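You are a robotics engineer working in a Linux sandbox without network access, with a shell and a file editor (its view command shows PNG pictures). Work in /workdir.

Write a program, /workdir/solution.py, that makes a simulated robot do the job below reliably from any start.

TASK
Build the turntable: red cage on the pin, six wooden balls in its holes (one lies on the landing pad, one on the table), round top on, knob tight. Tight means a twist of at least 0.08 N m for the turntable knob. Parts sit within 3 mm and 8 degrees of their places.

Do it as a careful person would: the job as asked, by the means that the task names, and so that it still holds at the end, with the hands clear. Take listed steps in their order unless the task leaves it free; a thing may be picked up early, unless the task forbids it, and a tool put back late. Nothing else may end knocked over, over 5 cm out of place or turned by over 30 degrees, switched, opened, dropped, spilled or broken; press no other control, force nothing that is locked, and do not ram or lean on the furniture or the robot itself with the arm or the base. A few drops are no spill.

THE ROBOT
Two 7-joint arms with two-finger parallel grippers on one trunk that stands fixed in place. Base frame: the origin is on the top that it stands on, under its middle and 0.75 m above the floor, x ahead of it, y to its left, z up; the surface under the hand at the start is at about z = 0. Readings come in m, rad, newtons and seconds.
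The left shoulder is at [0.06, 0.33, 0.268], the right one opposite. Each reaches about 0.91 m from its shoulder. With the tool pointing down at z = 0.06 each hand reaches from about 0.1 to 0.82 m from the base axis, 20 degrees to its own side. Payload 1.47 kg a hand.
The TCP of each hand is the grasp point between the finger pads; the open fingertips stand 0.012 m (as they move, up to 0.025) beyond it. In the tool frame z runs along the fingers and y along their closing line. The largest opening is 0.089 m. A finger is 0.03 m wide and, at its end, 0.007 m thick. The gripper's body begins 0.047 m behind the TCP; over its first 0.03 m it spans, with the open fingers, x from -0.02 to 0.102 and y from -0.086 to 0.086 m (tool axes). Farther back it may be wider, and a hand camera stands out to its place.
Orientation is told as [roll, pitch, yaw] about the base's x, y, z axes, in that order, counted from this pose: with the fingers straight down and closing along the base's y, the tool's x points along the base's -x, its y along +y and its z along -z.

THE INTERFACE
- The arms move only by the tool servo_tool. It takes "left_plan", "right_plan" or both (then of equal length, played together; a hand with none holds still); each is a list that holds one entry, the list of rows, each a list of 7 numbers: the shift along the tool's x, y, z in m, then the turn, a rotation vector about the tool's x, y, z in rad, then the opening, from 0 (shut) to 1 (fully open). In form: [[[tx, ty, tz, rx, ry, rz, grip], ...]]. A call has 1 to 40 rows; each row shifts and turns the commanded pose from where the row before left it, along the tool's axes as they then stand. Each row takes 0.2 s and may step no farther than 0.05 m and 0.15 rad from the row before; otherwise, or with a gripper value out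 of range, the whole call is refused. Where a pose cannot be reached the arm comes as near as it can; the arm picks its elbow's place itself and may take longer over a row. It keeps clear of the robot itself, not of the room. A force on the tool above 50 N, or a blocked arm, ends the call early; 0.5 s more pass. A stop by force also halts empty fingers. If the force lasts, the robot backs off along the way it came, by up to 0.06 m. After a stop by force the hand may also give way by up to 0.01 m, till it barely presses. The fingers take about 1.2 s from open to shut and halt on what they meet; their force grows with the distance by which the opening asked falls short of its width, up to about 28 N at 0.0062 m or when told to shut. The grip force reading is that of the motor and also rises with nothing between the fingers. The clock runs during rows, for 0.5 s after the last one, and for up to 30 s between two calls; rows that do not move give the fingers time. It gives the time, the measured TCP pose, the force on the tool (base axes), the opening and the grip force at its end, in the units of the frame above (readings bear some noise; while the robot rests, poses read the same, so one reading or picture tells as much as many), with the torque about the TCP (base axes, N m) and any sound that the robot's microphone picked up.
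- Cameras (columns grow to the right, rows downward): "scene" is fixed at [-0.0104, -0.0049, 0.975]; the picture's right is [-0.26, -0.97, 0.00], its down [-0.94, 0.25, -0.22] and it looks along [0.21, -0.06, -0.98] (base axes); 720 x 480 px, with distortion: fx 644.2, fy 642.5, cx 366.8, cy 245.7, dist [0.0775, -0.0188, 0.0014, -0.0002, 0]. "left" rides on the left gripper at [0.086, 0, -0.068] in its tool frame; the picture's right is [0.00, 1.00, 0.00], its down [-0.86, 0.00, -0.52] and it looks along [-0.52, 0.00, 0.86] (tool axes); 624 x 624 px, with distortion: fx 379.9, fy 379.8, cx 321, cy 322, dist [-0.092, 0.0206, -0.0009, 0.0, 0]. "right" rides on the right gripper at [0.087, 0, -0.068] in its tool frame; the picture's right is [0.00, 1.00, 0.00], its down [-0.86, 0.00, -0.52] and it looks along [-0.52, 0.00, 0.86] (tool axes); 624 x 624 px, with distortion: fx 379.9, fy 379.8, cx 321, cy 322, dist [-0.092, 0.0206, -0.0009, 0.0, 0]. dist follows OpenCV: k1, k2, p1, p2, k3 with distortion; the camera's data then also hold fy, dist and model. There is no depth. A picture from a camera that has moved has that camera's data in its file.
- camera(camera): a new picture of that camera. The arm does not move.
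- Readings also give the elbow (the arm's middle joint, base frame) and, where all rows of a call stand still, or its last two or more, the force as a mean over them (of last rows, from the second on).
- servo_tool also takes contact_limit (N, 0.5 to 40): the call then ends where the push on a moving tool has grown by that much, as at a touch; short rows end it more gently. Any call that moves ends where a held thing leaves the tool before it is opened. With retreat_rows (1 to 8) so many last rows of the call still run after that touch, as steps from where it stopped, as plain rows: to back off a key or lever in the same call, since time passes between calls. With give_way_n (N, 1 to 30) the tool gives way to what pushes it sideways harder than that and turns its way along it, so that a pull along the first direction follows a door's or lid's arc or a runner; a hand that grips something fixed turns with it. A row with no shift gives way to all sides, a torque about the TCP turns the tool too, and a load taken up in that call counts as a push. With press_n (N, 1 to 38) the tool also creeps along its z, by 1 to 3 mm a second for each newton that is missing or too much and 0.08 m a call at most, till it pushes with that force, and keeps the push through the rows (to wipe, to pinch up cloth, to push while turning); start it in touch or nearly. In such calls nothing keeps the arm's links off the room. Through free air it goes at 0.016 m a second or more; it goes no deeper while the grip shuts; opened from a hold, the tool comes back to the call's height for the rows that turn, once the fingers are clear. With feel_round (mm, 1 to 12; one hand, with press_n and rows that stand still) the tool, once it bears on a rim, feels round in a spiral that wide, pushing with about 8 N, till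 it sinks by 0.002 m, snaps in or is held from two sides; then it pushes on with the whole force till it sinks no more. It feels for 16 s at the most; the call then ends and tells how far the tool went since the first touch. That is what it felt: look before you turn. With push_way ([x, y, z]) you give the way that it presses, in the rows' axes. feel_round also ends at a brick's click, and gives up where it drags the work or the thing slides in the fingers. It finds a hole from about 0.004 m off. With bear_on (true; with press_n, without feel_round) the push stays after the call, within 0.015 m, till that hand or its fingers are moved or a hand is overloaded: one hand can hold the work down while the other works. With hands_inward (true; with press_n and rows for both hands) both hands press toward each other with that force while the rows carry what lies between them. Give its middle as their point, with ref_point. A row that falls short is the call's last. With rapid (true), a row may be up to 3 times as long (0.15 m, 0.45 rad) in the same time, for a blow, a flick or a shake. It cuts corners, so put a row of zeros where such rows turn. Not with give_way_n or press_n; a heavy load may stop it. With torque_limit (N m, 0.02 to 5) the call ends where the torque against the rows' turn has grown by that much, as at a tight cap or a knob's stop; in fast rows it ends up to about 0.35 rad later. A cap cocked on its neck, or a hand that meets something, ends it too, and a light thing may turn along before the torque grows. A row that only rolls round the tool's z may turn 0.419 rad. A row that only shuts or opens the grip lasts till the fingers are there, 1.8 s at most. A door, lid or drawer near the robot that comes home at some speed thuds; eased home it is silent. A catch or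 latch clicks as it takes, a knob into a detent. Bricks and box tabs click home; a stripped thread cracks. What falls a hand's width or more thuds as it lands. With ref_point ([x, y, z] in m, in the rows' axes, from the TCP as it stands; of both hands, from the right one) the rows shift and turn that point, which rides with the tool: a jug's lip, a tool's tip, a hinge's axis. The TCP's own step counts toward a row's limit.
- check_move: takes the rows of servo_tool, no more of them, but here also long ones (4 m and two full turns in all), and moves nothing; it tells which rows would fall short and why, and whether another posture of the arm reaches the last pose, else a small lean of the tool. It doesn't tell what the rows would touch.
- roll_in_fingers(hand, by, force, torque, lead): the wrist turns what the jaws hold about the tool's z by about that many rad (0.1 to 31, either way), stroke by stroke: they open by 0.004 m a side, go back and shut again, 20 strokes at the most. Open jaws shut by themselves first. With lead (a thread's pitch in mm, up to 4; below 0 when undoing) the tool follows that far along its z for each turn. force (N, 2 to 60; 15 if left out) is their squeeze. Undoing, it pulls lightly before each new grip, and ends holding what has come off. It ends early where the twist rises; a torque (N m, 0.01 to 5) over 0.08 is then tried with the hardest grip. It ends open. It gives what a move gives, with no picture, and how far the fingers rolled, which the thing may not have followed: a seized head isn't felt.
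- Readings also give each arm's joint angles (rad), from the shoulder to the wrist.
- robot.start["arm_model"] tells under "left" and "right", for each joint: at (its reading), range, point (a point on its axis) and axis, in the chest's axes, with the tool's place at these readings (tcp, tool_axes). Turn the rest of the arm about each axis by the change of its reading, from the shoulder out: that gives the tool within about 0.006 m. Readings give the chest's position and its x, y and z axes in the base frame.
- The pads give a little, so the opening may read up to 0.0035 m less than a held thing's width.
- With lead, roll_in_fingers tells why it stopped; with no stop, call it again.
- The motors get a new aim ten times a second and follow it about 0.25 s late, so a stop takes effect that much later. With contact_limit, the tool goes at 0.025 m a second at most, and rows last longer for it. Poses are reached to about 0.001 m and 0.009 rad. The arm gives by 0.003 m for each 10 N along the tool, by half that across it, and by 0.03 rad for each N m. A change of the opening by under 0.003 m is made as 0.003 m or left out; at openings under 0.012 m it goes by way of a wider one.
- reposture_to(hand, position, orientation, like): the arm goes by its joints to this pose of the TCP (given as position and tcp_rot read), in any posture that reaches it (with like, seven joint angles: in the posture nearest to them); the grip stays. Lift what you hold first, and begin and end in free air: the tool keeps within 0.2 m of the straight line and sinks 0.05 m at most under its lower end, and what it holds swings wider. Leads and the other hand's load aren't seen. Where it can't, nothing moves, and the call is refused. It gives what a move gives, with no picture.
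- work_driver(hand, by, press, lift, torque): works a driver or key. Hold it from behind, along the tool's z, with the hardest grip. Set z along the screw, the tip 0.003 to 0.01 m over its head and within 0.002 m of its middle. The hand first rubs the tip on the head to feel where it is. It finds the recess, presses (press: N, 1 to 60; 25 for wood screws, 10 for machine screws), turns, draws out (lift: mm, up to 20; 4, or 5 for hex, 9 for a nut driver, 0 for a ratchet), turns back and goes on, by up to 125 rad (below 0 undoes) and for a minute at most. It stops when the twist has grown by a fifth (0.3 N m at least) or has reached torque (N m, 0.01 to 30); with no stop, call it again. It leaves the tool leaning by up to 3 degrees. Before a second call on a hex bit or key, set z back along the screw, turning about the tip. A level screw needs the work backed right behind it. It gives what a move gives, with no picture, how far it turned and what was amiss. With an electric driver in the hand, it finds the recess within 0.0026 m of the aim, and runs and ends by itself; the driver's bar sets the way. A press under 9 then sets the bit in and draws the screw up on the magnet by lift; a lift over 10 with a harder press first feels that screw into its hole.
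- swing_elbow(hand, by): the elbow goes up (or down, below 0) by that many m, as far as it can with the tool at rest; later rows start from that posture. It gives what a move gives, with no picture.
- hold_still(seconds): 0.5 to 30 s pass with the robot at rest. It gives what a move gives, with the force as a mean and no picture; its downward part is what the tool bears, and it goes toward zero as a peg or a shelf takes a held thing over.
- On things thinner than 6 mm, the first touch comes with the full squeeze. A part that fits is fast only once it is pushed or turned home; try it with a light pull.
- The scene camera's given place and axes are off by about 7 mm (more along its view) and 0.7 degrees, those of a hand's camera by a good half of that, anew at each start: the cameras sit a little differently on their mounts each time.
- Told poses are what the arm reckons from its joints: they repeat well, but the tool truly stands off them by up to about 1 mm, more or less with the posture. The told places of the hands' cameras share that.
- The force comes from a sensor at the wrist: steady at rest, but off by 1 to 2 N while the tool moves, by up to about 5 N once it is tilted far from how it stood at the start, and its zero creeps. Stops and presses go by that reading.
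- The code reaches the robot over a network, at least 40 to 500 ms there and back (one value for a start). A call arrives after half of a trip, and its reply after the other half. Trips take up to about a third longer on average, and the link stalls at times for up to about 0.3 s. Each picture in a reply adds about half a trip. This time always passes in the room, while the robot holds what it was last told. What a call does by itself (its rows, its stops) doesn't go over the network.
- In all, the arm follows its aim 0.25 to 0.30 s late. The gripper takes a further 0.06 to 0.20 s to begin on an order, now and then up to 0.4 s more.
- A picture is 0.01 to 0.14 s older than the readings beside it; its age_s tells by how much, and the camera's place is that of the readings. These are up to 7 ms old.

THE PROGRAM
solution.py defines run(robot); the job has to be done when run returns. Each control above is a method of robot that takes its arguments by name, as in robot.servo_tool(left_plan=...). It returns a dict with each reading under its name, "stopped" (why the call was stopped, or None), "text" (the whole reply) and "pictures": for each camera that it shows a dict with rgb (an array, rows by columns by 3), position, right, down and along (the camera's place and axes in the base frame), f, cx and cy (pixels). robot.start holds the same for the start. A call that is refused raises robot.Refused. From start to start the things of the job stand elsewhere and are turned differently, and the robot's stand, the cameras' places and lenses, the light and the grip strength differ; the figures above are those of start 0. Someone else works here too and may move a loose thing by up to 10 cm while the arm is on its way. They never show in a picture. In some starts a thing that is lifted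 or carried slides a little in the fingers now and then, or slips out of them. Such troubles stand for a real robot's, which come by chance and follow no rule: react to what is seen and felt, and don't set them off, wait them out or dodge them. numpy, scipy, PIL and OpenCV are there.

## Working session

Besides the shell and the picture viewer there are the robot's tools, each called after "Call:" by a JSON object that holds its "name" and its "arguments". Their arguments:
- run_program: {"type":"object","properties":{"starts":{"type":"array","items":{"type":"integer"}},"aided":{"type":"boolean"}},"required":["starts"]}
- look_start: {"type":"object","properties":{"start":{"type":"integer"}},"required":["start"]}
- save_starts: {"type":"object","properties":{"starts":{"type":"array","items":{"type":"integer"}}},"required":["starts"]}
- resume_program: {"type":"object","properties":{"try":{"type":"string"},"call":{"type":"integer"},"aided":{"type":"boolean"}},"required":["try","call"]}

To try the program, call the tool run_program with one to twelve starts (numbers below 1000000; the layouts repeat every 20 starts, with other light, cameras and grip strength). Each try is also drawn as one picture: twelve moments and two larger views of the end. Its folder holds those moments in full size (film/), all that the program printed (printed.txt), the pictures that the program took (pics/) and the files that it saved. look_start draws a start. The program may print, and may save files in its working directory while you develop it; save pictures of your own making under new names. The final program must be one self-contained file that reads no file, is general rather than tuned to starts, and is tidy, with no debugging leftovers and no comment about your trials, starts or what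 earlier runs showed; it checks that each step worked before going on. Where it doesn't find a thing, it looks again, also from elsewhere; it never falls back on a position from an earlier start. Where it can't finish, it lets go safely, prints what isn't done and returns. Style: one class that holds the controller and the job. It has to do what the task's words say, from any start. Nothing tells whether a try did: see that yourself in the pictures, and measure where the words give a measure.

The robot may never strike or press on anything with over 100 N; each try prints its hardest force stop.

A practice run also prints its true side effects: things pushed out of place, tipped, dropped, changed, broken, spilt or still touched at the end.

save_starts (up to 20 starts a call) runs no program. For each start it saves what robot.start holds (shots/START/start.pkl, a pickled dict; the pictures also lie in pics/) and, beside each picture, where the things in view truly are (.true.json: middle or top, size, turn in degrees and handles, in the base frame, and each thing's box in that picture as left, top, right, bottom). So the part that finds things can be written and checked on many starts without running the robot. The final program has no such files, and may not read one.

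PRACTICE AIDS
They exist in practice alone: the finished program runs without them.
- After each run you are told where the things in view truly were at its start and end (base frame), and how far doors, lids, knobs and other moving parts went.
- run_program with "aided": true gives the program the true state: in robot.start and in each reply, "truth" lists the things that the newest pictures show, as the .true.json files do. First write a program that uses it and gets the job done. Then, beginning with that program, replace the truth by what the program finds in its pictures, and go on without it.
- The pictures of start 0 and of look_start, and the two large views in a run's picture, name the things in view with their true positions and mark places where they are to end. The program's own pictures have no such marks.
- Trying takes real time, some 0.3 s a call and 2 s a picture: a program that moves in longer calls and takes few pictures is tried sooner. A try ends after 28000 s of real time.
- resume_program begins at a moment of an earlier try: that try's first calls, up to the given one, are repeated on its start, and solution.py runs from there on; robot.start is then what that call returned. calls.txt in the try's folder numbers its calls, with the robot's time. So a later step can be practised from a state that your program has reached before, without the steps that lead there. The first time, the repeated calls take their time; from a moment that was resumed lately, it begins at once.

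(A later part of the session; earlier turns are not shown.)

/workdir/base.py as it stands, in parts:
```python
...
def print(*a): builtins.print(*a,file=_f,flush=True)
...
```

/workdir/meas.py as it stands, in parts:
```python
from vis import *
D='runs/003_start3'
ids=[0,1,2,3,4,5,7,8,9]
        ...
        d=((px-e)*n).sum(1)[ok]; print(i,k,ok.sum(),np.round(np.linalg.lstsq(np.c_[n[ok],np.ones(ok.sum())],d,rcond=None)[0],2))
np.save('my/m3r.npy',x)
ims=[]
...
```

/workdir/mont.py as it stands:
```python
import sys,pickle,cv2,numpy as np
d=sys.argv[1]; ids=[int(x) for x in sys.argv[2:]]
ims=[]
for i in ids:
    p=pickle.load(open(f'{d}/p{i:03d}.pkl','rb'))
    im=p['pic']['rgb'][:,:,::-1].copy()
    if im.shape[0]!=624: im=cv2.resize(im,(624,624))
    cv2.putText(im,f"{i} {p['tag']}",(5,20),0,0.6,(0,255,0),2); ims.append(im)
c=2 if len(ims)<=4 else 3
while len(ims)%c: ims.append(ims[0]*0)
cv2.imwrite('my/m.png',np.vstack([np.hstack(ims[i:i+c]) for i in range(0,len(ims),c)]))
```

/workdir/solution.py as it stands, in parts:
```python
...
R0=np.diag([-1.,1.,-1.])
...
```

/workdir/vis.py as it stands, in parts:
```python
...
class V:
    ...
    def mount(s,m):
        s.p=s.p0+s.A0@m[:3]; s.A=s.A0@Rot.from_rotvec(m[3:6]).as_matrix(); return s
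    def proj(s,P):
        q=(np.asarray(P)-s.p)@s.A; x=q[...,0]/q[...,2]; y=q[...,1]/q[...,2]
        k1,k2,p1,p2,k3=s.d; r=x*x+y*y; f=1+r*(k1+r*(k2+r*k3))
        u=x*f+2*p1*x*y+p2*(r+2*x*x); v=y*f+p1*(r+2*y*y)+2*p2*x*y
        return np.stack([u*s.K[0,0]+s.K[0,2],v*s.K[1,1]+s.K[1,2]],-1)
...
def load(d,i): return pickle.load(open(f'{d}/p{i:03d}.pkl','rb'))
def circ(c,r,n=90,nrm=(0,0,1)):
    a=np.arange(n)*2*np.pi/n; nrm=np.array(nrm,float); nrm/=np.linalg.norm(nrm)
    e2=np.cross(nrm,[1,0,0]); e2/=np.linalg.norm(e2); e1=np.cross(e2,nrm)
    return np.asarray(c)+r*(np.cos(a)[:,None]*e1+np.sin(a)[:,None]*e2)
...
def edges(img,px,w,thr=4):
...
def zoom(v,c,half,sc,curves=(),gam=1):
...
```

```bash
cd /workdir && sed -n '/small moves/,/^touch/p' runs/004_start3/log.txt | cut -d F -f1 | tr '\n' ' ' | sed 's/t=[0-9.]* right//g'; echo; sed -n '/^touch/,/^time/p' runs/004_start3/log.txt | grep -v 'STOP None' | grep STOP; grep "^\[0.193\|^\[0.21," runs/004_start3/log.txt | cut -c1-700;  sed -n '1,/small moves/p' runs/004_start3/log.txt | grep '^\['
```

```text
small moves 0  [0.2601, -0.1395, 0.1195] [0.002, -0.002, 0.0]  0  [0.26, -0.1395, 0.1195] [0.002, -0.002, 0.0]  0  [0.26, -0.1395, 0.1195] [0.002, -0.002, 0.0]  0.0003  [0.2595, -0.1404, 0.1197] [0.002, -0.002, 0.0]  0.0003  [0.2586, -0.1396, 0.1195] [0.0, -0.002, 0.0]  0.0003  [0.2587, -0.1397, 0.1195] [0.002, -0.002, 0.0]  0.0003  [0.2587, -0.1397, 0.1195] [0.002, -0.002, 0.0]  -0.0003  [0.2587, -0.1397, 0.1195] [0.002, -0.002, 0.0]  -0.0003  [0.2587, -0.1397, 0.1195] [0.002, -0.002, 0.0]  -0.0003  [0.2587, -0.1397, 0.1195] [0.002, -0.002, 0.0]  0.001  [0.2587, -0.1397, 0.1195] [0.002, -0.002, 0.0]  0.001  [0.2571, -0.1398, 0.1194] [0.002, -0.002, 0.002]  -0.001  [0.2582, -0.1405, 0.1194] [0.002, -0.002, 0.0]  -0.001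  [0.2589, -0.1399, 0.1193] [0.0, -0.002, 0.0]  0.003  [0.2556, -0.1404, 0.1192] [0.0, -0.002, 0.002]  -0.003  [0.2592, -0.1399, 0.1193] [0.002, -0.002, 0.0]  0  [0.2591, -0.14, 0.1193] [0.002, -0.002, 0.0]  0  [0.2591, -0.14, 0.1193] [0.002, -0.002, 0.0]  0.02  [0.2583, -0.1203, 0.1193] [-0.002, -0.002, 0.0]   [0.2584, -0.1205, 0.1193] [0.002, -0.002, 0.0]  -0.02  [0.2593, -0.1402, 0.1195] [0.003, -0.002, 0.0]   [0.2592, -0.1401, 0.1194] [0.002, -0.002, 0.0]  0.02  [0.2589, -0.1203, 0.1188] [-0.002, -0.002, 0.0]   [0.259, -0.1205, 0.119] [0.002, -0.002, 0.0]  -0.02  [0.2587, -0.1401, 0.1195] [0.003, -0.002, 0.0]   [0.2585, -0.14, 0.1193] [0.002, -0.002, 0.002]  0.02  [0.2586, -0.1197, 0.119] [-0.001, -0.002, 0.0]   [0.2587, -0.1199, 0.1191] [0.002, -0.002, 0.0]  -0.02  [0.2594, -0.1399, 0.1195] [0.003, -0.002, 0.0]   [0.2593, -0.1398, 0.1194] [0.002, -0.002, 0.0]  touch 
t=93.2 right [0.1802, -0.079, 0.0161] [0.005, -0.002, -1.203] F [0.0, -0.1, 0.0] T [0.01, 0.01, -0.01] w 0.0888 0.1 STOP stopped in row 26 (right hand): the force on the tool changed by as much as was asked; the commanded pose now lies on the row's line, as far along as the tool got []
t=100.9 right [0.1799, -0.0805, 0.0211] [-0.003, 0.0, -1.195] F [0.2, 0.0, 0.5] T [0.04, 0.01, -0.01] w 0.062 0.4 STOP stopped in row 17 (right hand): the force on the tool changed by as much as was asked; the commanded pose now lies on the row's line, as far along as the tool got []
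t=107.7 right [0.1802, -0.0799, 0.0241] [-0.003, 0.0, -1.204] F [0.0, 0.0, 0.3] T [0.0, 0.01, -0.01] w 0.044 0.0 STOP stopped in row 13 (right hand): the force on the tool changed by as much as was asked; the commanded pose now lies on the row's line, as far along as the tool got []
t=114.3 right [0.18, -0.0805, 0.0252] [-0.002, 0.001, -1.195] F [-0.1, -0.4, 0.5] T [0.02, -0.01, -0.02] w 0.0308 0.0 STOP stopped in row 12 (right hand): the force on the tool changed by as much as was asked; the commanded pose now lies on the row's line, as far along as the tool got []
t=120.7 right [0.1805, -0.0796, 0.0255] [-0.002, 0.0, -1.204] F [0.1, -0.1, 0.0] T [0.01, 0.02, -0.01] w 0.018 0.0 STOP stopped in row 11 (right hand): the force on the tool changed by as much as was asked; the commanded pose now lies on the row's line, as far along as the tool got []
t=127.2 right [0.1797, -0.0804, 0.0247] [0.002, 0.0, -1.201] F [0.0, -0.2, 0.0] T [0.01, 0.01, -0.02] w 0.0 22.4 STOP stopped in row 12 (right hand): the force on the tool changed by as much as was asked; the commanded pose now lies on the row's line, as far along as the tool got []
[0.193, -0.379, 0.03] -0.8 {'stopped': None, 'text': "right hand would fall short: row 2, 3 (row 2: the arm would meet the robot's body; short by 0.015 m and 0.0 rad; no clear posture reaches the last pose from here; it does with the tool turned by [-0.175, 0.192, 0.0] rad about the base axes)", 'right hand would fall short': "row 2, 3 (row 2: the arm would meet the robot's body; short by 0.015 m and 0.0 rad; no clear posture reaches the last pose from here; it does with the tool turned by [-0.175, 0.192, 0.0] rad about the base axes)", 'truth': [{'name': 'ball cage', 'centre': [0.31, 0.098, 0.013], 'size': [0.1, 0.1, 0.018], 'yaw': -78.0, 'tilt': 0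, 'foot_top_z': [0.004, 0.022]}, {'name': '
[0.193, -0.379, 0.03] -1.57 {'stopped': None, 'text': 'right hand would fall short: row 2, 3 (row 2: joint 2, 4 at its end (1 is at the shoulder); short by 0.006 m and 0.0 rad; no clear posture reaches the last pose from here; it does with the tool turned by [0.0, 0.262, 0.0] rad about the base axes)', 'right hand would fall short': 'row 2, 3 (row 2: joint 2, 4 at its end (1 is at the shoulder); short by 0.006 m and 0.0 rad; no clear posture reaches the last pose from here; it does with the tool turned by [0.0, 0.262, 0.0] rad about the base axes)', 'truth': [{'name': 'ball cage', 'centre': [0.31, 0.098, 0.013], 'size': [0.1, 0.1, 0.018], 'yaw': -78.0, 'tilt': 0, 'foot_top_z': [0.004, 0.022]
[0.193, -0.379, 0.03] -2.3 {'stopped': None, 'text': 'right hand would fall short: row 2, 3 (row 2: joint 2, 4 at its end (1 is at the shoulder); short by 0.006 m and 0.0 rad; no clear posture reaches the last pose from here; it does with the tool turned by [0.175, 0.192, 0.0] rad about the base axes)', 'right hand would fall short': 'row 2, 3 (row 2: joint 2, 4 at its end (1 is at the shoulder); short by 0.006 m and 0.0 rad; no clear posture reaches the last pose from here; it does with the tool turned by [0.175, 0.192, 0.0] rad about the base axes)', 'truth': [{'name': 'ball cage', 'centre': [0.31, 0.098, 0.013], 'size': [0.1, 0.1, 0.018], 'yaw': -78.0, 'tilt': 0, 'foot_top_z': [0.004, 0.0
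[0.193, -0.379, 0.03] -3.1 {'stopped': None, 'text': 'right hand would fall short: row 2, 3 (row 2: joint 2, 4 at its end (1 is at the shoulder); short by 0.006 m and 0.0 rad; another posture of the arm reaches the last pose)', 'right hand would fall short': 'row 2, 3 (row 2: joint 2, 4 at its end (1 is at the shoulder); short by 0.006 m and 0.0 rad; another posture of the arm reaches the last pose)', 'truth': [{'name': 'ball cage', 'centre': [0.31, 0.098, 0.013], 'size': [0.1, 0.1, 0.018], 'yaw': -78.0, 'tilt': 0, 'foot_top_z': [0.004, 0.022]}, {'name': 'wooden ball', 'centre': [0.262, 0.008, 0.014], 'size': [0.019, 0.019, 0.019], 'yaw': -90.0, 'tilt': 101, 'foot_top_z': [0.001, 0.027]}, {'
[0.21, -0.296, 0.03] -0.8 {'stopped': None, 'text': 'right hand would fall short: row 3 (row 3: joint 2, 4 at its end (1 is at the shoulder); short by 0.047 m and 0.0 rad; another posture of the arm reaches the last pose)', 'right hand would fall short': 'row 3 (row 3: joint 2, 4 at its end (1 is at the shoulder); short by 0.047 m and 0.0 rad; another posture of the arm reaches the last pose)', 'truth': [{'name': 'ball cage', 'centre': [0.31, 0.098, 0.013], 'size': [0.1, 0.1, 0.018], 'yaw': -78.0, 'tilt': 0, 'foot_top_z': [0.004, 0.022]}, {'name': 'wooden ball', 'centre': [0.262, 0.008, 0.014], 'size': [0.019, 0.019, 0.019], 'yaw': -90.0, 'tilt': 101, 'foot_top_z': [0.001, 0.027]}, {'name': 
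[0.21, -0.296, 0.03] -1.57 {'stopped': None, 'text': 'right hand would fall short: row 3 (row 3: joint 2, 4 at its end (1 is at the shoulder); short by 0.047 m and 0.0 rad; no clear posture reaches the last pose from here; it does with the tool turned by [0.0, 0.262, 0.0] rad about the base axes)', 'right hand would fall short': 'row 3 (row 3: joint 2, 4 at its end (1 is at the shoulder); short by 0.047 m and 0.0 rad; no clear posture reaches the last pose from here; it does with the tool turned by [0.0, 0.262, 0.0] rad about the base axes)', 'truth': [{'name': 'ball cage', 'centre': [0.31, 0.098, 0.013], 'size': [0.1, 0.1, 0.018], 'yaw': -78.0, 'tilt': 0, 'foot_top_z': [0.004, 0.022]}, {'na
[0.21, -0.296, 0.03] -2.3 {'stopped': None, 'text': 'right hand would fall short: row 3 (row 3: joint 2, 4 at its end (1 is at the shoulder); short by 0.047 m and 0.0 rad; another posture of the arm reaches the last pose)', 'right hand would fall short': 'row 3 (row 3: joint 2, 4 at its end (1 is at the shoulder); short by 0.047 m and 0.0 rad; another posture of the arm reaches the last pose)', 'truth': [{'name': 'ball cage', 'centre': [0.31, 0.098, 0.013], 'size': [0.1, 0.1, 0.018], 'yaw': -78.0, 'tilt': 0, 'foot_top_z': [0.004, 0.022]}, {'name': 'wooden ball', 'centre': [0.262, 0.008, 0.014], 'size': [0.019, 0.019, 0.019], 'yaw': -90.0, 'tilt': 101, 'foot_top_z': [0.001, 0.027]}, {'name': 
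[0.21, -0.296, 0.03] -3.1 {'stopped': None, 'text': 'right hand would fall short: row 3 (row 3: joint 2, 4 at its end (1 is at the shoulder); short by 0.047 m and 0.0 rad; another posture of the arm reaches the last pose)', 'right hand would fall short': 'row 3 (row 3: joint 2, 4 at its end (1 is at the shoulder); short by 0.047 m and 0.0 rad; another posture of the arm reaches the last pose)', 'truth': [{'name': 'ball cage', 'centre': [0.31, 0.098, 0.013], 'size': [0.1, 0.1, 0.018], 'yaw': -78.0, 'tilt': 0, 'foot_top_z': [0.004, 0.022]}, {'name': 'wooden ball', 'centre': [0.262, 0.008, 0.014], 'size': [0.019, 0.019, 0.019], 'yaw': -90.0, 'tilt': 101, 'foot_top_z': [0.001, 0.027]}, {'name': 
[1.073, -0.613, -0.342, 2.478, -0.204, 1.251, -2.286]
[1.075, -0.316, -0.49, 2.628, -0.208, 0.806, -2.396]
[1.072, -0.524, -0.463, 2.824, -0.431, 0.639, -2.67]
[0.845, -0.389, -0.316, 2.71, -0.161, 0.806, -1.674]
[0.719, -0.48, -0.168, 2.789, -0.108, 0.826, -0.927]
[0.763, -0.246, 0.051, 2.478, -0.215, 1.14, -0.653]
[0.625, -0.529, 0.009, 2.827, 0.012, 0.846, -0.119]
[0.518, -0.517, 0.223, 2.808, 0.143, 0.843, 0.618]
[0.49, -0.565, 0.138, 2.527, 0.079, 1.173, 0.576]
[0.483, -0.363, 0.175, 2.733, 0.096, 0.777, 0.576]
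[0.641, -0.365, 0.009, 2.744, 0.003, 0.756, -0.393]
[0.803, -0.367, -0.159, 2.742, -0.084, 0.763, -1.375]
[1.0, -0.387, -0.361, 2.735, -0.195, 0.78, -2.34]
```

```bash
cd /workdir && cat > meas2.py <<'EOF'
from vis import *
np.set_printoptions(suppress=True,linewidth=200)
D='runs/004_start3'
ids=list(range(16))
vs={i:V(load(D,i)['pic']) for i in ids}
K0=vs[0].K.copy(); d0=vs[0].d.copy()
ch={i:cv2.GaussianBlur(vs[i].rgb.astype(np.float32),(0,0),0.7) for i in ids}
x0=np.r_[0,0.002,-0.003,0,0.008,0,0.31,-0.14,0.037,0.056,0.0342,0.0362,0,0,0,0]
def curves(x):
    out=[]
    for i in ids:
        v=vs[i].mount(x[:6]); v.K=K0.copy(); v.K[0,0]*=1+x[12]; v.K[1,1]*=1+x[12]; v.K[:2,2]+=x[13:15]*1000; v.d=d0.copy(); v.d[0]+=x[15]
        out.append((i,'s',v.proj(circ(x[6:9],x[9]))))
        out.append((i,'i',v.proj(circ(x[6:9],x[10]))))
        out.append((i,'o',v.proj(circ(x[6:9],x[11]))))
    return out
for intr in (1e6,1):
  x=x0.copy()
  for w in(20,10,4,3,2,2):
    obs=[edges(ch[i][...,0] if k=='s' else ch[i][...,1]*(1 if k=='i' else -1),px,w,thr=8 if k=='s' else (2 if w<5 else 999)) for i,k,px in curves(x)]
    def res(x):
        return np.concatenate([((px-e)*n).sum(1)[ok] for (i,k,px),(e,n,ok) in zip(curves(x),obs)]+[(x-x0)*1,x[12:]*intr])
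    r=least_squares(res,x,loss='cauchy',f_scale=0.15*w,x_scale=1e-3); x=r.x
  print(w,np.round(x*1000,2),np.median(abs(r.fun)))
  for (i,k,px),(e,n,ok) in zip(curves(x),obs):
    d=((px-e)*n).sum(1); ok=ok&(abs(d)<1.5)
    if ok.sum()>5 and intr>1:
        print(i,k,ok.sum(),np.round(np.linalg.lstsq(np.c_[n[ok],np.ones(ok.sum())],d[ok],rcond=None)[0],2),end='\n' if k=='o' else ' ')
  if intr>1: np.save('my/m3r.npy',x)
EOF
python3 meas2.py; python3 mont.py runs/004_start3 4 9 12 15 19 21
```

```text
2 [   6.32    1.34   -0.73   -3.39    6.58   -1.16  311.21 -139.82   38.72   56.06   33.69   36.6     0.     -0.     -0.      0.  ] 0.20398552302253165
0 s 90 [-0.36  0.02 -0.16] 0 i 90 [-0.21  0.08 -0.02] 0 o 90 [-0.2   0.08  0.01]
1 s 90 [-0.16 -0.3   0.08] 1 i 90 [ 0.21 -0.13 -0.03] 1 o 90 [ 0.18 -0.1   0.01]
2 s 89 [-0.17 -0.08  0.1 ] 2 i 88 [ 0.05 -0.01 -0.01] 2 o 87 [ 0.02  0.01 -0.01]
3 s 90 [-0.66  0.1   0.17] 3 i 90 [-0.18  0.01  0.06] 3 o 90 [-0.21  0.08  0.06]
4 s 90 [-0.38  0.19  0.08] 4 i 90 [-0.   -0.17  0.07] 4 o 90 [ 0.   -0.13  0.07]
5 s 90 [ 0.33  0.32 -0.01] 5 i 86 [ 0.62 -0.16  0.08] 5 o 89 [ 0.59 -0.17  0.12]
6 s 90 [-0.13  0.52 -0.02] 6 i 90 [0.01 0.03 0.02] 6 o 90 [ 0.01  0.03 -0.  ]
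7 s 90 [-0.22  0.07  0.28] 7 i 90 [-0.39 -0.38  0.17] 7 o 90 [-0.38 -0.3   0.18]
8 s 90 [0.26 0.18 0.03] 8 i 90 [ 0.18 -0.06  0.07] 8 o 90 [ 0.15 -0.18  0.11]
9 s 75 [0.04 0.59 0.14] 9 i 87 [-0.13  0.05  0.09] 9 o 87 [-0.09  0.09  0.12]
10 s 90 [-0.12  0.61  0.1 ] 10 i 88 [0.19 0.   0.07] 10 o 87 [0.16 0.   0.04]
11 s 90 [-0.27  0.09 -0.2 ] 11 i 89 [ 0.16 -0.31 -0.07] 11 o 88 [ 0.2  -0.31 -0.09]
12 s 83 [-0.29 -0.14 -0.14] 12 i 87 [ 0.05 -0.26 -0.12] 12 o 87 [ 0.06 -0.2  -0.15]
13 s 85 [0.16 0.1  0.02] 13 i 88 [ 0.79 -0.01  0.  ] 13 o 88 [0.78 0.05 0.01]
14 s 90 [ 0.14  0.29 -0.33] 14 i 87 [ 0.15  0.23 -0.18] 14 o 88 [ 0.11  0.33 -0.19]
15 s 75 [-0.36  0.32 -0.24] 15 i 85 [-0.08 -0.02 -0.16] 15 o 86 [-0.03  0.03 -0.15]
2 [   6.3     1.29   -0.89    1.65    5.07   -1.12  311.21 -139.83   38.62   56.1    33.72   36.63    0.73   -0.65   -2.      4.38] 0.19926009831033364
```

View /workdir/my/m.png

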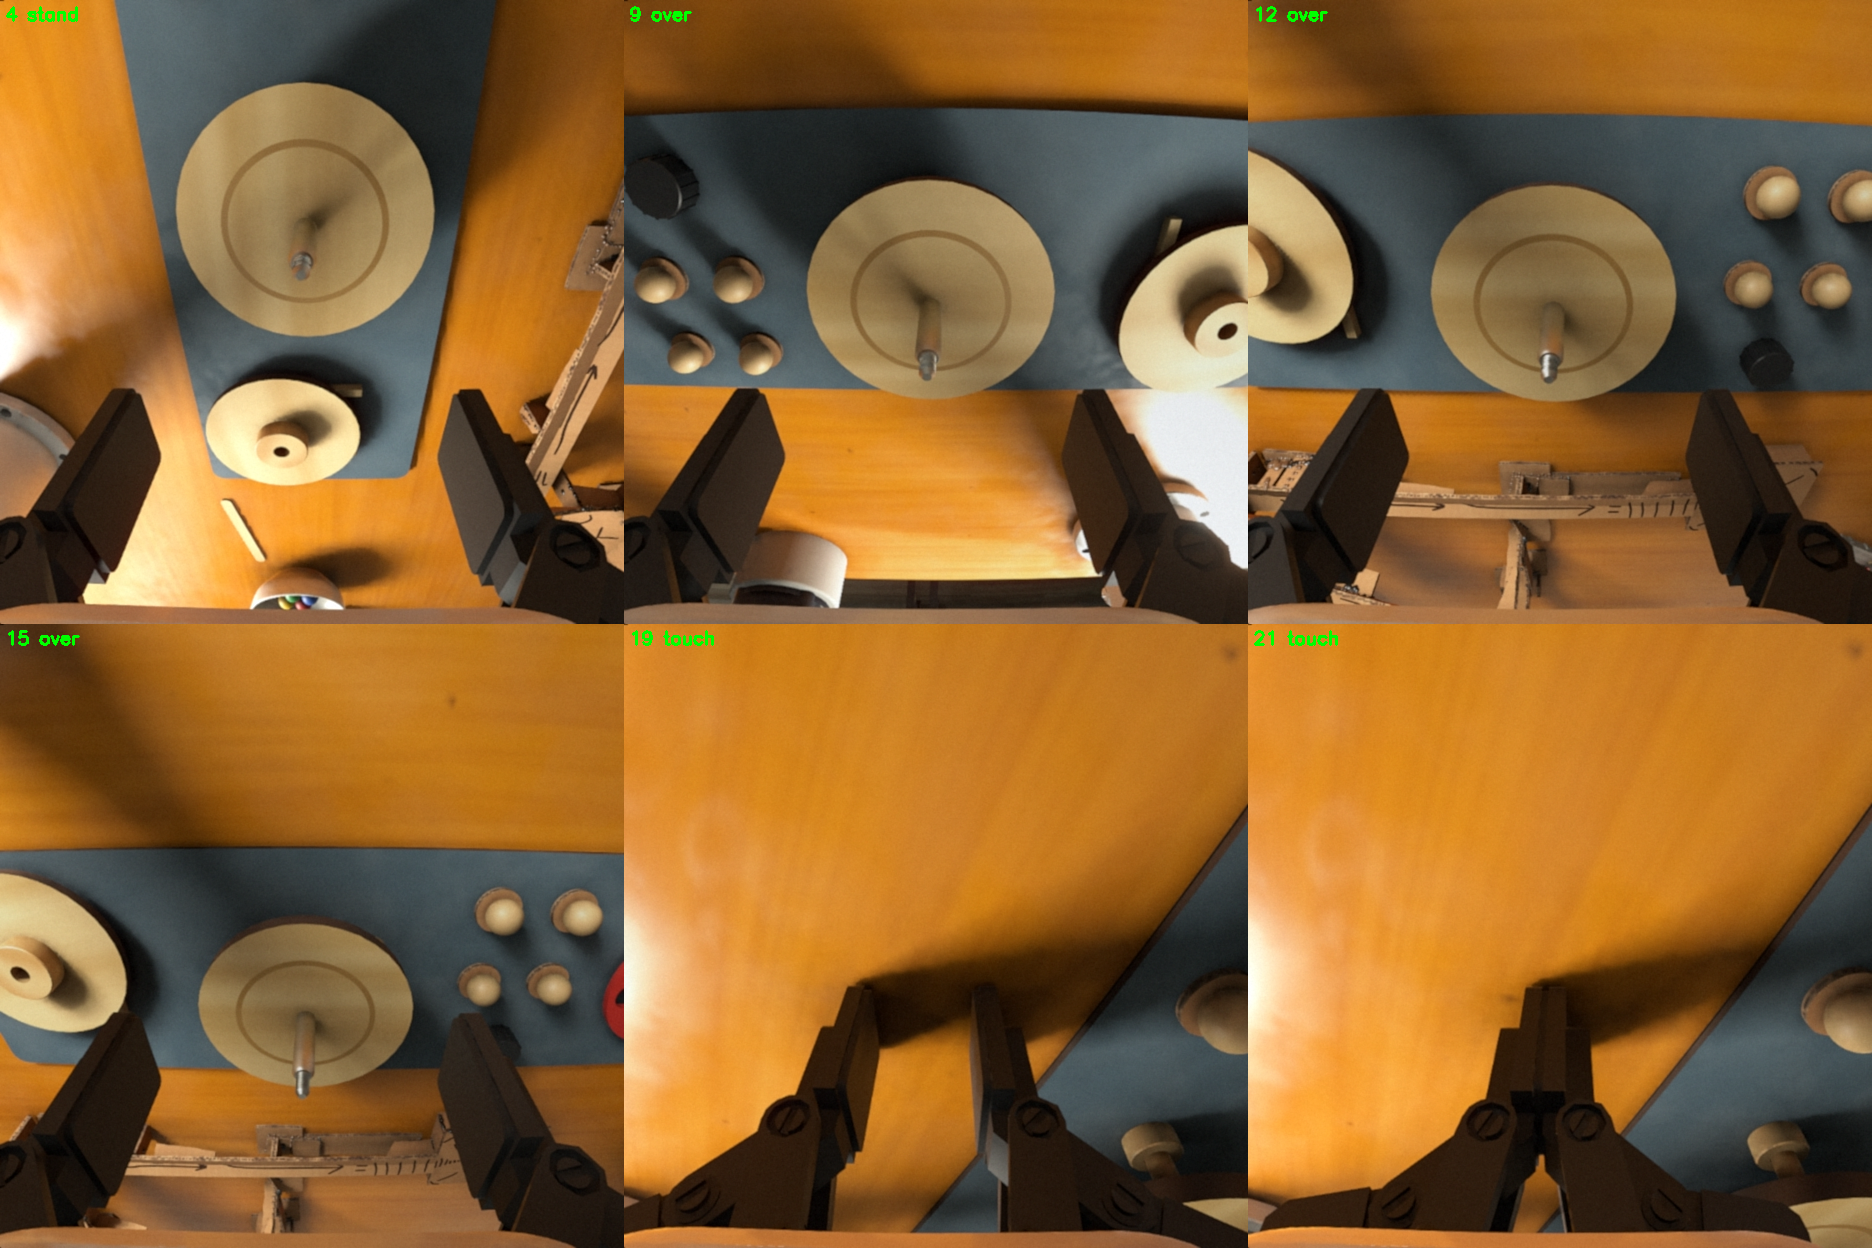

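```bash
cd /workdir && cat > meas3.py <<'EOF'
from vis import *
np.set_printoptions(suppress=True,linewidth=200)
x=np.load('my/m3r.npy'); D='runs/003_start3'
st=x[6:9]
ims=[]
v=V(load(D,4)['pic'],x[:6])
c=lambda z,r,n=16:v.proj(circ([st[0],st[1],st[2]+z],r,n))
ims.append(zoom(v,v.proj(st+[0,0,0.027]),55,6,[c(0,0.004),c(0.039,0.004),c(0.049,0.0025)]))
# top
v=V(load(D,6)['pic'],x[:6]); v5=V(load(D,5)['pic'],x[:6])
def fit(vs,f,x0,chan,ws=(10,5,3,2)):
    x=np.array(x0,float)
    for w in ws:
        obs=[[edges(chan(v)*sg,v.proj(P),w) for P,sg in f(x)] for v in vs]
        def res(x): return np.concatenate([((v.proj(P)-e)*n).sum(1)[ok] for v,o in zip(vs,obs) for (P,sg),(e,n,ok) in zip(f(x),o)]+[x-x0])
        r=least_squares(res,x,loss='cauchy',f_scale=0.15*w,x_scale=1e-3); x=r.x
    print(np.round(x*1000,2),np.median(abs(r.fun))); return x
G=lambda v:cv2.GaussianBlur(v.rgb[...,1].astype(np.float32),(0,0),0.7)
t=fit([v,v5],lambda x:[(circ(x[:3],x[3]),1)],[0.292,-0.297,0.019,0.054],G)
hb=fit([v,v5],lambda x:[(circ([t[0],t[1],x[0]],x[1],30),-1)],[0.034,0.0045],G)
ims.append(zoom(v,v.proj(t[:3]),110,3,[v.proj(circ(t[:3],t[3])),v.proj(circ(t[:3]-[0,0,0.006],t[3])),v.proj(circ([t[0],t[1],hb[0]],hb[1],20)),v.proj(circ([t[0],t[1],hb[0]],0.018,40)),v.proj(circ(t[:3],0.018,40))]))
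v=V(load(D,8)['pic'],x[:6])
k=np.array([0.361,-0.014,0.0205])
ims.append(zoom(v,v.proj(k),55,6,[v.proj(circ(k,0.014,40)),v.proj(circ(k-[0,0,0.016],0.014,40))],0.6))
vs=[V(load(D,i)['pic']) for i in (11,12)]
Rd=lambda v:cv2.GaussianBlur(v.rgb[...,0].astype(np.float32)-v.rgb[...,1],(0,0),0.7)
for v in vs:
    c0=fit([v],lambda x:[(circ(x[:3],0.05),1)],[0.31,0.098,0.01],Rd,(20,10,5,2))
    best=None
    a=np.arange(60)*np.pi/180
    sc=[map_coordinates(Rd(v),v.proj(c0+0.035*np.c_[np.cos(q+np.arange(6)*np.pi/3),np.sin(q+np.arange(6)*np.pi/3),np.zeros(6)]).T[::-1],order=1).sum() for q in a]
    ph=np.angle(-np.sum(np.array(sc)*np.exp(6j*a)))/6
    f=lambda x:[(circ(x[:3],0.05),1)]+[(circ(x[:3]+x[4]*np.array([np.cos(x[3]+j*np.pi/3),np.sin(x[3]+j*np.pi/3),0]),x[5],30),-1) for j in range(6)]
    c1=fit([v],f,[*c0,ph,0.035,0.01],Rd)
c1[2]+=0.0012; c1[5]=0.0103; c1[0]+=0.0003
ims.append(zoom(v,v.proj(c1[:3]),110,3,[v.proj(P) for P,s in f(c1)]+[v.proj(circ(c1[:3]+[0,0,z],r,30)) for z,r in((0,0.013),(0.013,0.013),(0.013,0.005),(-0.004,0.05))],0.7))
cv2.imwrite('my/m.png',np.vstack([np.hstack(ims[:2]),np.hstack(ims[2:])]))
EOF
python3 meas3.py
```

```text
[ 291.7  -296.76   16.65   54.08] 0.19196008011992682
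[28.64  5.44] 0.19956130840059472
[313.63 100.22  10.38] 0.09227291712325429
[ 313.56  100.23   10.33 -318.49   35.02    9.96] 0.1827958136146968
[312.96 100.14  10.73] 0.21469049203647125
[ 313.49  100.3    10.45 -315.82   34.98    9.96] 0.225503624649332
```

View /workdir/my/m.png

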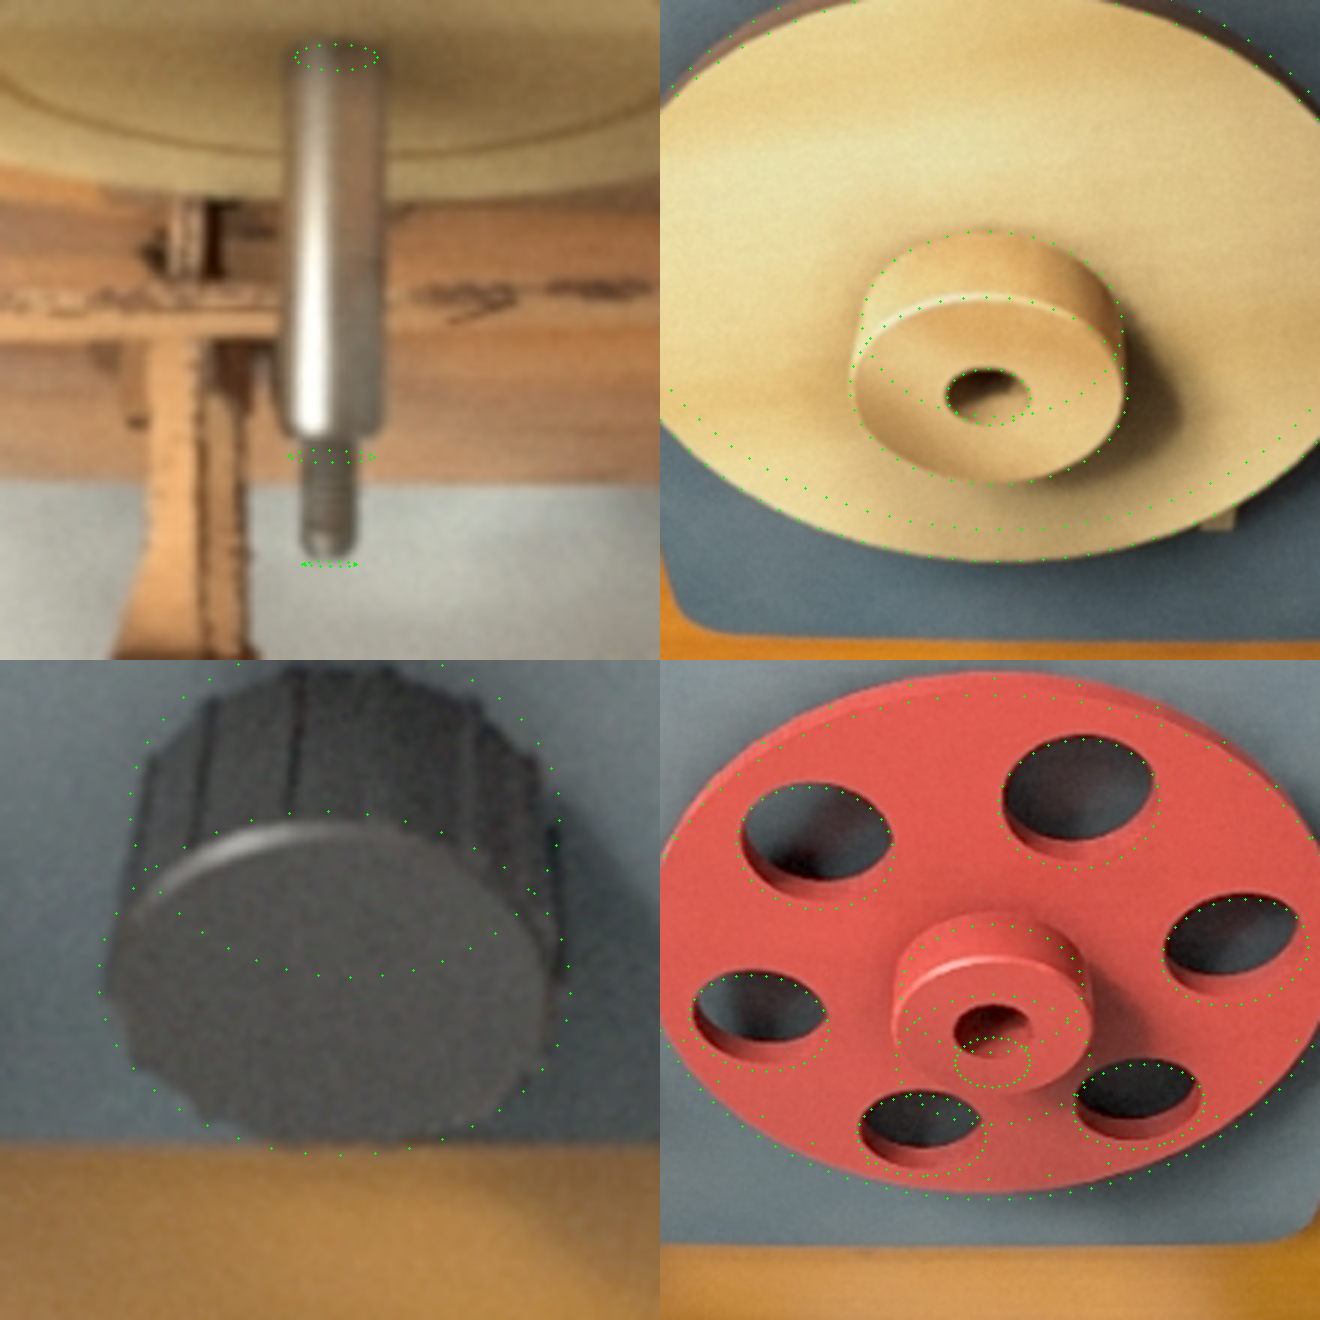

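```bash
cd /workdir && cat > proto.py <<'EOF'
import numpy as np, cv2, pickle, builtins
from scipy.spatial.transform import Rotation as Rot
_f=open("log.txt","w")
def log(*a): builtins.print(*a,file=_f,flush=True)
np.set_printoptions(suppress=True,precision=4)
UP=np.array([0,0,1.]); R0=np.diag([-1.,1.,-1.])
SH={'left':np.array([0.06,0.33,0.268]),'right':np.array([0.06,-0.33,0.268])}
def unit(v): return v/np.linalg.norm(v)
def orient(yaw,lean=0.,axis=UP):
    y=unit(np.cross(axis,[np.cos(yaw),np.sin(yaw),0])); z=-axis
    return np.column_stack([np.cross(y,z),y,z])@Rot.from_rotvec([0,lean,0]).as_matrix()
def tip(w): return np.sqrt(0.055**2-(w/2-0.009)**2)-0.030
def bearing(h,p): return np.arctan2(p[1]-SH[h][1],p[0]-SH[h][0])
def wrist(h,p,R):
    b=p-0.247*R[:,2]-SH[h]; o=unit(b*[1,1,0]); o=unit(o-R[:,2]*(o@R[:,2]))
    return np.linalg.norm(b-0.076*o)
class B:
    def __init__(s,robot):
        s.r=robot; s.last=robot.start; s.n=0
        s.aim={h:s.pose(h) for h in SH}; s.w={h:s.last[h+'_width'] if s.last[h+'_finger_force']<5 else 0 for h in SH}
        s.truth=robot.start.get('truth')
    def pose(s,h): return np.array(s.last[h+'_position']),Rot.from_euler('xyz',s.last[h+'_tcp_rot']).as_matrix()@R0
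    def note(s,h):
        l=s.last
        ex={k:v for k,v in l.items() if not k.startswith(('left_','right_','chest','left j','right j')) and k not in('text','truth','pictures','time','stopped')}
        log('t=%.1f'%l['time'],h[0],l[h+'_position'],'e',np.round((np.array(l[h+'_position'])-s.aim[h][0])*1000,1),l[h+'_tcp_rot'],'F',l[h+'_wrist_force'],'T',l[h+'_ft_torque'],'w',l[h+'_width'],l[h+'_finger_force'],('STOP '+l['stopped']) if l['stopped'] else '',ex or '')
    def split(s,h,p,R,near=np.pi):
        yaw=np.arctan2(-R[0,1],R[1,1]); b=bearing(h,p)
        yaw=b+near+(yaw-b-near+np.pi)%(2*np.pi)-np.pi
        return yaw,Rot.from_matrix(orient(yaw).T@R).as_rotvec()
    def rows(s,h,poses,step,turn=0.13):
        p0,Ra=s.aim[h]; out=[]
        y0,t0=s.split(h,p0,Ra,np.pi+s.last[h+'_joint angles'][6]*(1 if h=='left' else -1))
        for p,R in poses:
            y1,t1=s.split(h,p,R)
            n=int(max(1,np.ceil(np.linalg.norm(p-p0)/step),np.ceil((abs(y1-y0)+np.linalg.norm(t1-t0))/turn)))
            for i in range(1,n+1):
                Rn=orient(y0+(y1-y0)*i/n)@Rot.from_rotvec(t0+(t1-t0)*i/n).as_matrix()
                out.append([*map(float,Ra.T@(p-p0)/n),*map(float,Rot.from_matrix(Ra.T@Rn).as_rotvec()),min(1.,s.w[h]/0.089)]); Ra=Rn
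            p0,y0,t0=p,y1,t1
        return out
    def move(s,h,*poses,step=0.04,w=None,settle=1,turn=0.13,**kw):
        if w is not None: s.w[h]=w
        rows=s.rows(h,poses,step,turn); rows+=[[0]*6+rows[-1][6:]]*settle
        for i in range(0,len(rows),40):
            s.last=s.r.servo_tool(**{h+'_plan':[rows[i:i+40]]},**kw)
            if s.last['stopped']: break
        if s.last['stopped'] and 'contact_limit' in kw:
            d=unit(poses[-1][0]-s.aim[h][0]); s.aim[h]=(s.aim[h][0]+d*(d@(s.pose(h)[0]-s.aim[h][0])),poses[-1][1])
        elif s.last['stopped'] or 'press_n' in kw: s.aim[h]=s.pose(h)
        else: s.aim[h]=poses[-1]
        s.note(h); return s.last['stopped']
    def up(s,h,dz,**kw): return s.move(h,(s.aim[h][0]+UP*dz,s.aim[h][1]),**kw)
    def grip(s,h,w):
        s.w[h]=w; s.last=s.r.servo_tool(**{h+'_plan':[[[0]*6+[min(1.,w/0.089)]]]}); s.note(h)
    def pic(s,c,tag=''):
        r=s.r.camera(camera=c)
        d={k:v for k,v in s.last.items() if k not in('pictures','arm_model')}
        d.update(pic=r['pictures'][c],cam=c,tag=tag,truth=r.get('truth')); s.truth=r.get('truth')
        pickle.dump(d,open('p%03d.pkl'%s.n,'wb')); log('pic',s.n,c,tag); s.n+=1
    def true(s,name,near=None):
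        c=[t for t in s.truth if t['name']==name]
        if near is not None: c.sort(key=lambda t:np.linalg.norm(np.array(t['centre'])-near))
        log('   true',name,c[0]['centre'],c[0]['yaw'],c[0]['tilt'])
        return np.array(c[0]['centre']),c[0]
    def go(s,h,p,R,z=0.13,**kw):
        p0,Ra=s.aim[h]
        return s.move(h,(np.r_[p0[:2],max(z,p0[2])],Ra),(np.r_[p[:2],max(z,p[2])],R),(np.array(p),R),**kw)
    def look(s,h,t,d,yaw,lean=0,tag='',**kw):
        R=orient(yaw,lean)
        s.go(h,t-R@(np.array([-0.3,0,0.954])*d+[0.086,0,-0.068]),R,**kw); s.pic(h,tag)
    def park(s,h):
        p=np.array([0.3,0.22,0.3]) if h=='left' else np.array([0.27,-0.55,0.33])
        s.go(h,p,orient(bearing(h,p)+(0.5 if h=='left' else -0.5)),z=0.27)
    def pick(s,h,name,c,R,w,depth):
        yaw=np.arctan2(-R[0,1],R[1,1])
        g=c-R[:,2]*(tip(w)-depth)
        s.go(h,g+UP*0.1,R,w=w+0.014); s.pic(h,name+' far'); c,_=s.true(name,c)
        g=c-R[:,2]*(tip(w)-depth)
        s.move(h,(g+UP*0.035,R)); s.pic(h,name+' near'); c,_=s.true(name,c)
        g=c-R[:,2]*(tip(w)-depth)
        s.move(h,(g,R),step=0.004,contact_limit=4); s.grip(h,0); s.pic(h,name+' gripped')
        return R.T@(c-g)
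def run(robot):
    b=B(robot); T=b.truth
    cage=b.true('ball cage')[0]; st=np.array([cage[0],cage[1]-0.238,0.038])
    balls=[np.array(t['centre']) for t in T if t['name']=='wooden ball']; top=b.true('round top')[0]; knob=b.true('turntable knob')[0]
    b.park('left'); h='right'; a=bearing(h,st)
    for yaw,lean,d in [(-0.5,0,0.3),(-0.7,0.25,0.2),(-1.6,0,0.24),(-2.6,-0.2,0.2)]: b.look(h,st,d,a+yaw,lean,'cal')
    b.park(h); b.pic('scene'); h='left'
    for yaw,lean,d in [(-0.5,0,0.3),(-0.5,-0.3,0.17),(0.8,0.25,0.2),(2.0,0,0.17)]: b.look(h,st,d,yaw,lean,'cal')
    b.look(h,st+[0.05,0.2,-0.03],0.33,0,0.2,'survey')
    R=orient(0)
    o=b.pick(h,'ball cage',cage,R,0.026,-0.002)
    b.go(h,st+UP*(0.049+0.009+0.005)-R@o,R,z=0.125,step=0.025); b.pic(h,'cage held'); b.true('ball cage')
    if b.move(h,(st+UP*0.008-R@o,R),step=0.002,contact_limit=5) and b.aim[h][0][2]>(st+UP*0.012-R@o)[2]:
        b.move(h,b.aim[h],settle=5,press_n=6,feel_round=3); log(b.last['text'][:300])
        b.move(h,(np.r_[b.aim[h][0][:2],(st+UP*0.008-R@o)[2]],R),step=0.002,contact_limit=5)
    b.grip(h,0.036); b.up(h,0.06); b.pic(h,'cage on'); c,t=b.true('ball cage')
    for k,p in enumerate(balls):
        R=orient(0.6 if p[2]<0.012 else 0)
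        o=b.pick(h,'wooden ball',p,R,0.019,0.005)
        ph=np.radians(t['yaw']+60*k); yaw=(ph+0.7)%np.pi-0.7; R=orient(yaw)
        hole=np.r_[c[:2]+0.035*np.array([np.cos(ph),np.sin(ph)]),0.0545]
        b.go(h,hole+UP*0.02-R@o,R,z=0.12,step=0.025); b.pic(h,'ball held'); b.true('wooden ball',hole)
        b.move(h,(hole-R@o,R),step=0.004,contact_limit=4); b.grip(h,0.0245); b.up(h,0.06); b.pic(h,'ball in'); b.true('wooden ball',hole); c,t=b.true('ball cage')
    b.park(h); h='right'
    yaw=bearing(h,top)-0.7
    for lean in np.arange(0,0.6,0.03):
        R=orient(yaw,lean); R2=orient(a-0.5,lean)
        if wrist(h,top-R[:,2]*0.025,R)>0.148 and wrist(h,st+UP*0.028-R2[:,2]*0.025,R2)>0.148: break
    log('lean',lean)
    o=b.pick(h,'round top',top,R,0.036,0.001-0.015*np.tan(lean)); log(b.last['right_joint angles'])
    b.up(h,0.05); b.pic(h,'top lifted'); b.true('round top'); R=R2
    b.go(h,st+UP*(0.049+0.009+0.005)-R@o,R,z=0.13,step=0.025); b.pic(h,'top held'); c,_=b.true('round top')
    o=R.T@(c-b.aim[h][0])
    if b.move(h,(st+UP*0.027-R@o,R),step=0.002,contact_limit=5) and b.aim[h][0][2]>(st+UP*0.031-R@o)[2]:
        b.move(h,b.aim[h],settle=5,press_n=6,feel_round=3,push_way=list(map(float,-R[2]))); log(b.last['text'][:300])
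    b.grip(h,0.046); b.up(h,0.06); b.pic(h,'top on'); b.true('round top')
    b.park(h); h='left'
    o=b.pick(h,'turntable knob',knob,orient(0),0.028,0.004); R=orient(3.8)
    b.go(h,st+UP*(0.049+0.008+0.005)-R@o,R,z=0.125,step=0.025); b.pic(h,'knob held'); b.true('turntable knob')
    b.up(h,-0.015,step=0.001,contact_limit=3); b.pic(h,'knob set'); b.true('turntable knob')
    b.move(h,(b.aim[h][0],orient(0.6)),press_n=4); b.pic(h,'knob started'); b.true('turntable knob')
    for i in range(5):
        b.last=robot.roll_in_fingers(hand=h,by=20,lead=1.0,torque=0.12); b.aim[h]=b.pose(h); b.note(h); log([l for l in b.last['text'].split('\n') if not l.startswith(('left_','right_','chest'))])
        b.pic(h,'rolled'); b.true('turntable knob')
        if b.last['stopped'] or 'twist' in b.last['text']: break
    b.grip(h,0.05); b.up(h,0.06); b.pic(h,'done'); b.park(h)
EOF
cp proto.py solution.py
```

```text
(no output)
```

Call:
{"name": "run_program", "arguments": {"starts": [3], "aided": true}}

```text
start 3: the program ran to its end; ended at 426 s after 152 calls; force stops 0; side effects: none; picture: runs/005_start3/film.png
truly, at the start (base frame, m): ball cage middle [0.31, 0.098, 0.013], turned -78.0 degrees; wooden ball middle [0.262, 0.008, 0.014], turned -90.0 degrees; wooden ball middle [0.262, -0.036, 0.014], turned -90.0 degrees; wooden ball middle [0.31, 0.008, 0.014], turned 90.0 degrees; wooden ball middle [0.31, -0.036, 0.014], turned 90.0 degrees; wooden ball middle [0.487, 0.01, 0.028], turned -89.0 degrees; wooden ball middle [0.348, 0.242, 0.01], turned 100.0 degrees; round top middle [0.291, -0.297, 0.019], turned -77.0 degrees; turntable knob middle [0.36, -0.014, 0.012], turned -90.0 degrees; right arrow key middle [0.446, 0.252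, 0.104], slid to -0.0 (shut 0.0, open 0.002); down arrow key middle [0.435, 0.269, 0.104], slid to -0.0 (shut 0.0, open 0.002); up arrow key middle [0.423, 0.286, 0.104], slid to -0.0 (shut 0.0, open 0.002); turntable stand middle [0.31, -0.14, 0.045], turned -90.0 degrees; left arrow key middle [0.411, 0.303, 0.104], slid to -0.0 (shut 0.0, open 0.002); right shift key middle [0.458, 0.275, 0.104], slid to -0.0 (shut 0.0, open 0.002); slash key middle [0.44, 0.301, 0.104], slid to -0.0 (shut 0.0, open 0.002)
truly, at the end (base frame, m): round top middle [0.31, -0.139, 0.066], turned -33.0 degrees; turntable knob middle [0.31, -0.139, 0.084], turned 131.0 degrees; up arrow key middle [0.423, 0.286, 0.104], slid to -0.0 (shut 0.0, open 0.002); down arrow key middle [0.435, 0.269, 0.104], slid to -0.0 (shut 0.0, open 0.002); right arrow key middle [0.446, 0.252, 0.104], slid to -0.0 (shut 0.0, open 0.002); right shift key middle [0.458, 0.275, 0.104], slid to -0.0 (shut 0.0, open 0.002); semicolon key middle [0.454, 0.321, 0.104], slid to -0.0 (shut 0.0, open 0.002); apostrophe key middle [0.463, 0.307, 0.104], slid to -0.0 (shut 0.0, open 0.002); enter key middle [0.479, 0.285, 0.104], slid to -0.0 (shut 0.0, open 0.002); carrying handle middle [0.377, 0.292, 0.043], turned to 0.0 degrees (shut 0.0, open 90.0); P key middle [0.47, 0.337, 0.104], slid to -0.0 (shut 0.0, open 0.002); left bracket key middle [0.479, 0.323, 0.104], slid to -0.0 (shut 0.0, open 0.002); right bracket key middle [0.489, 0.31, 0.104], slid to -0.0 (shut 0.0, open 0.002); backslash key middle [0.501, 0.293, 0.104], slid to -0.0 (shut 0.0, open 0.002); 0 key middle [0.484, 0.357, 0.104], slid to -0.0 (shut 0.0, open 0.002); minus key middle [0.493, 0.343, 0.104], slid to -0.0 (shut 0.0, open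 0.002)
truly, parts that move: right arrow key slides from 0 (shut) to 2 (open) mm: -0 at the start, -0 to -0 on the way, -0 at the end; down arrow key slides from 0 (shut) to 2 (open) mm: -0 at the start, -0 to -0 on the way, -0 at the end; up arrow key slides from 0 (shut) to 2 (open) mm: -0 at the start, -0 to -0 on the way, -0 at the end; left arrow key slides from 0 (shut) to 2 (open) mm: -0 at the start, -0 to -0 on the way, -0 at the end; right shift key slides from 0 (shut) to 2 (open) mm: -0 at the start, -0 to -0 on the way, -0 at the end; slash key slides from 0 (shut) to 2 (open) mm: -0 at the start, -0 to -0 on the way, -0 at the end; space key slides from 0 (shut) to 2 (open) mm: -0 at the start, -0 to -0 on the way, -0 at the end; full stop key slides from 0 (shut) to 2 (open) mm: -0 at the start, -0 to -0 on the way, -0 at the end
```

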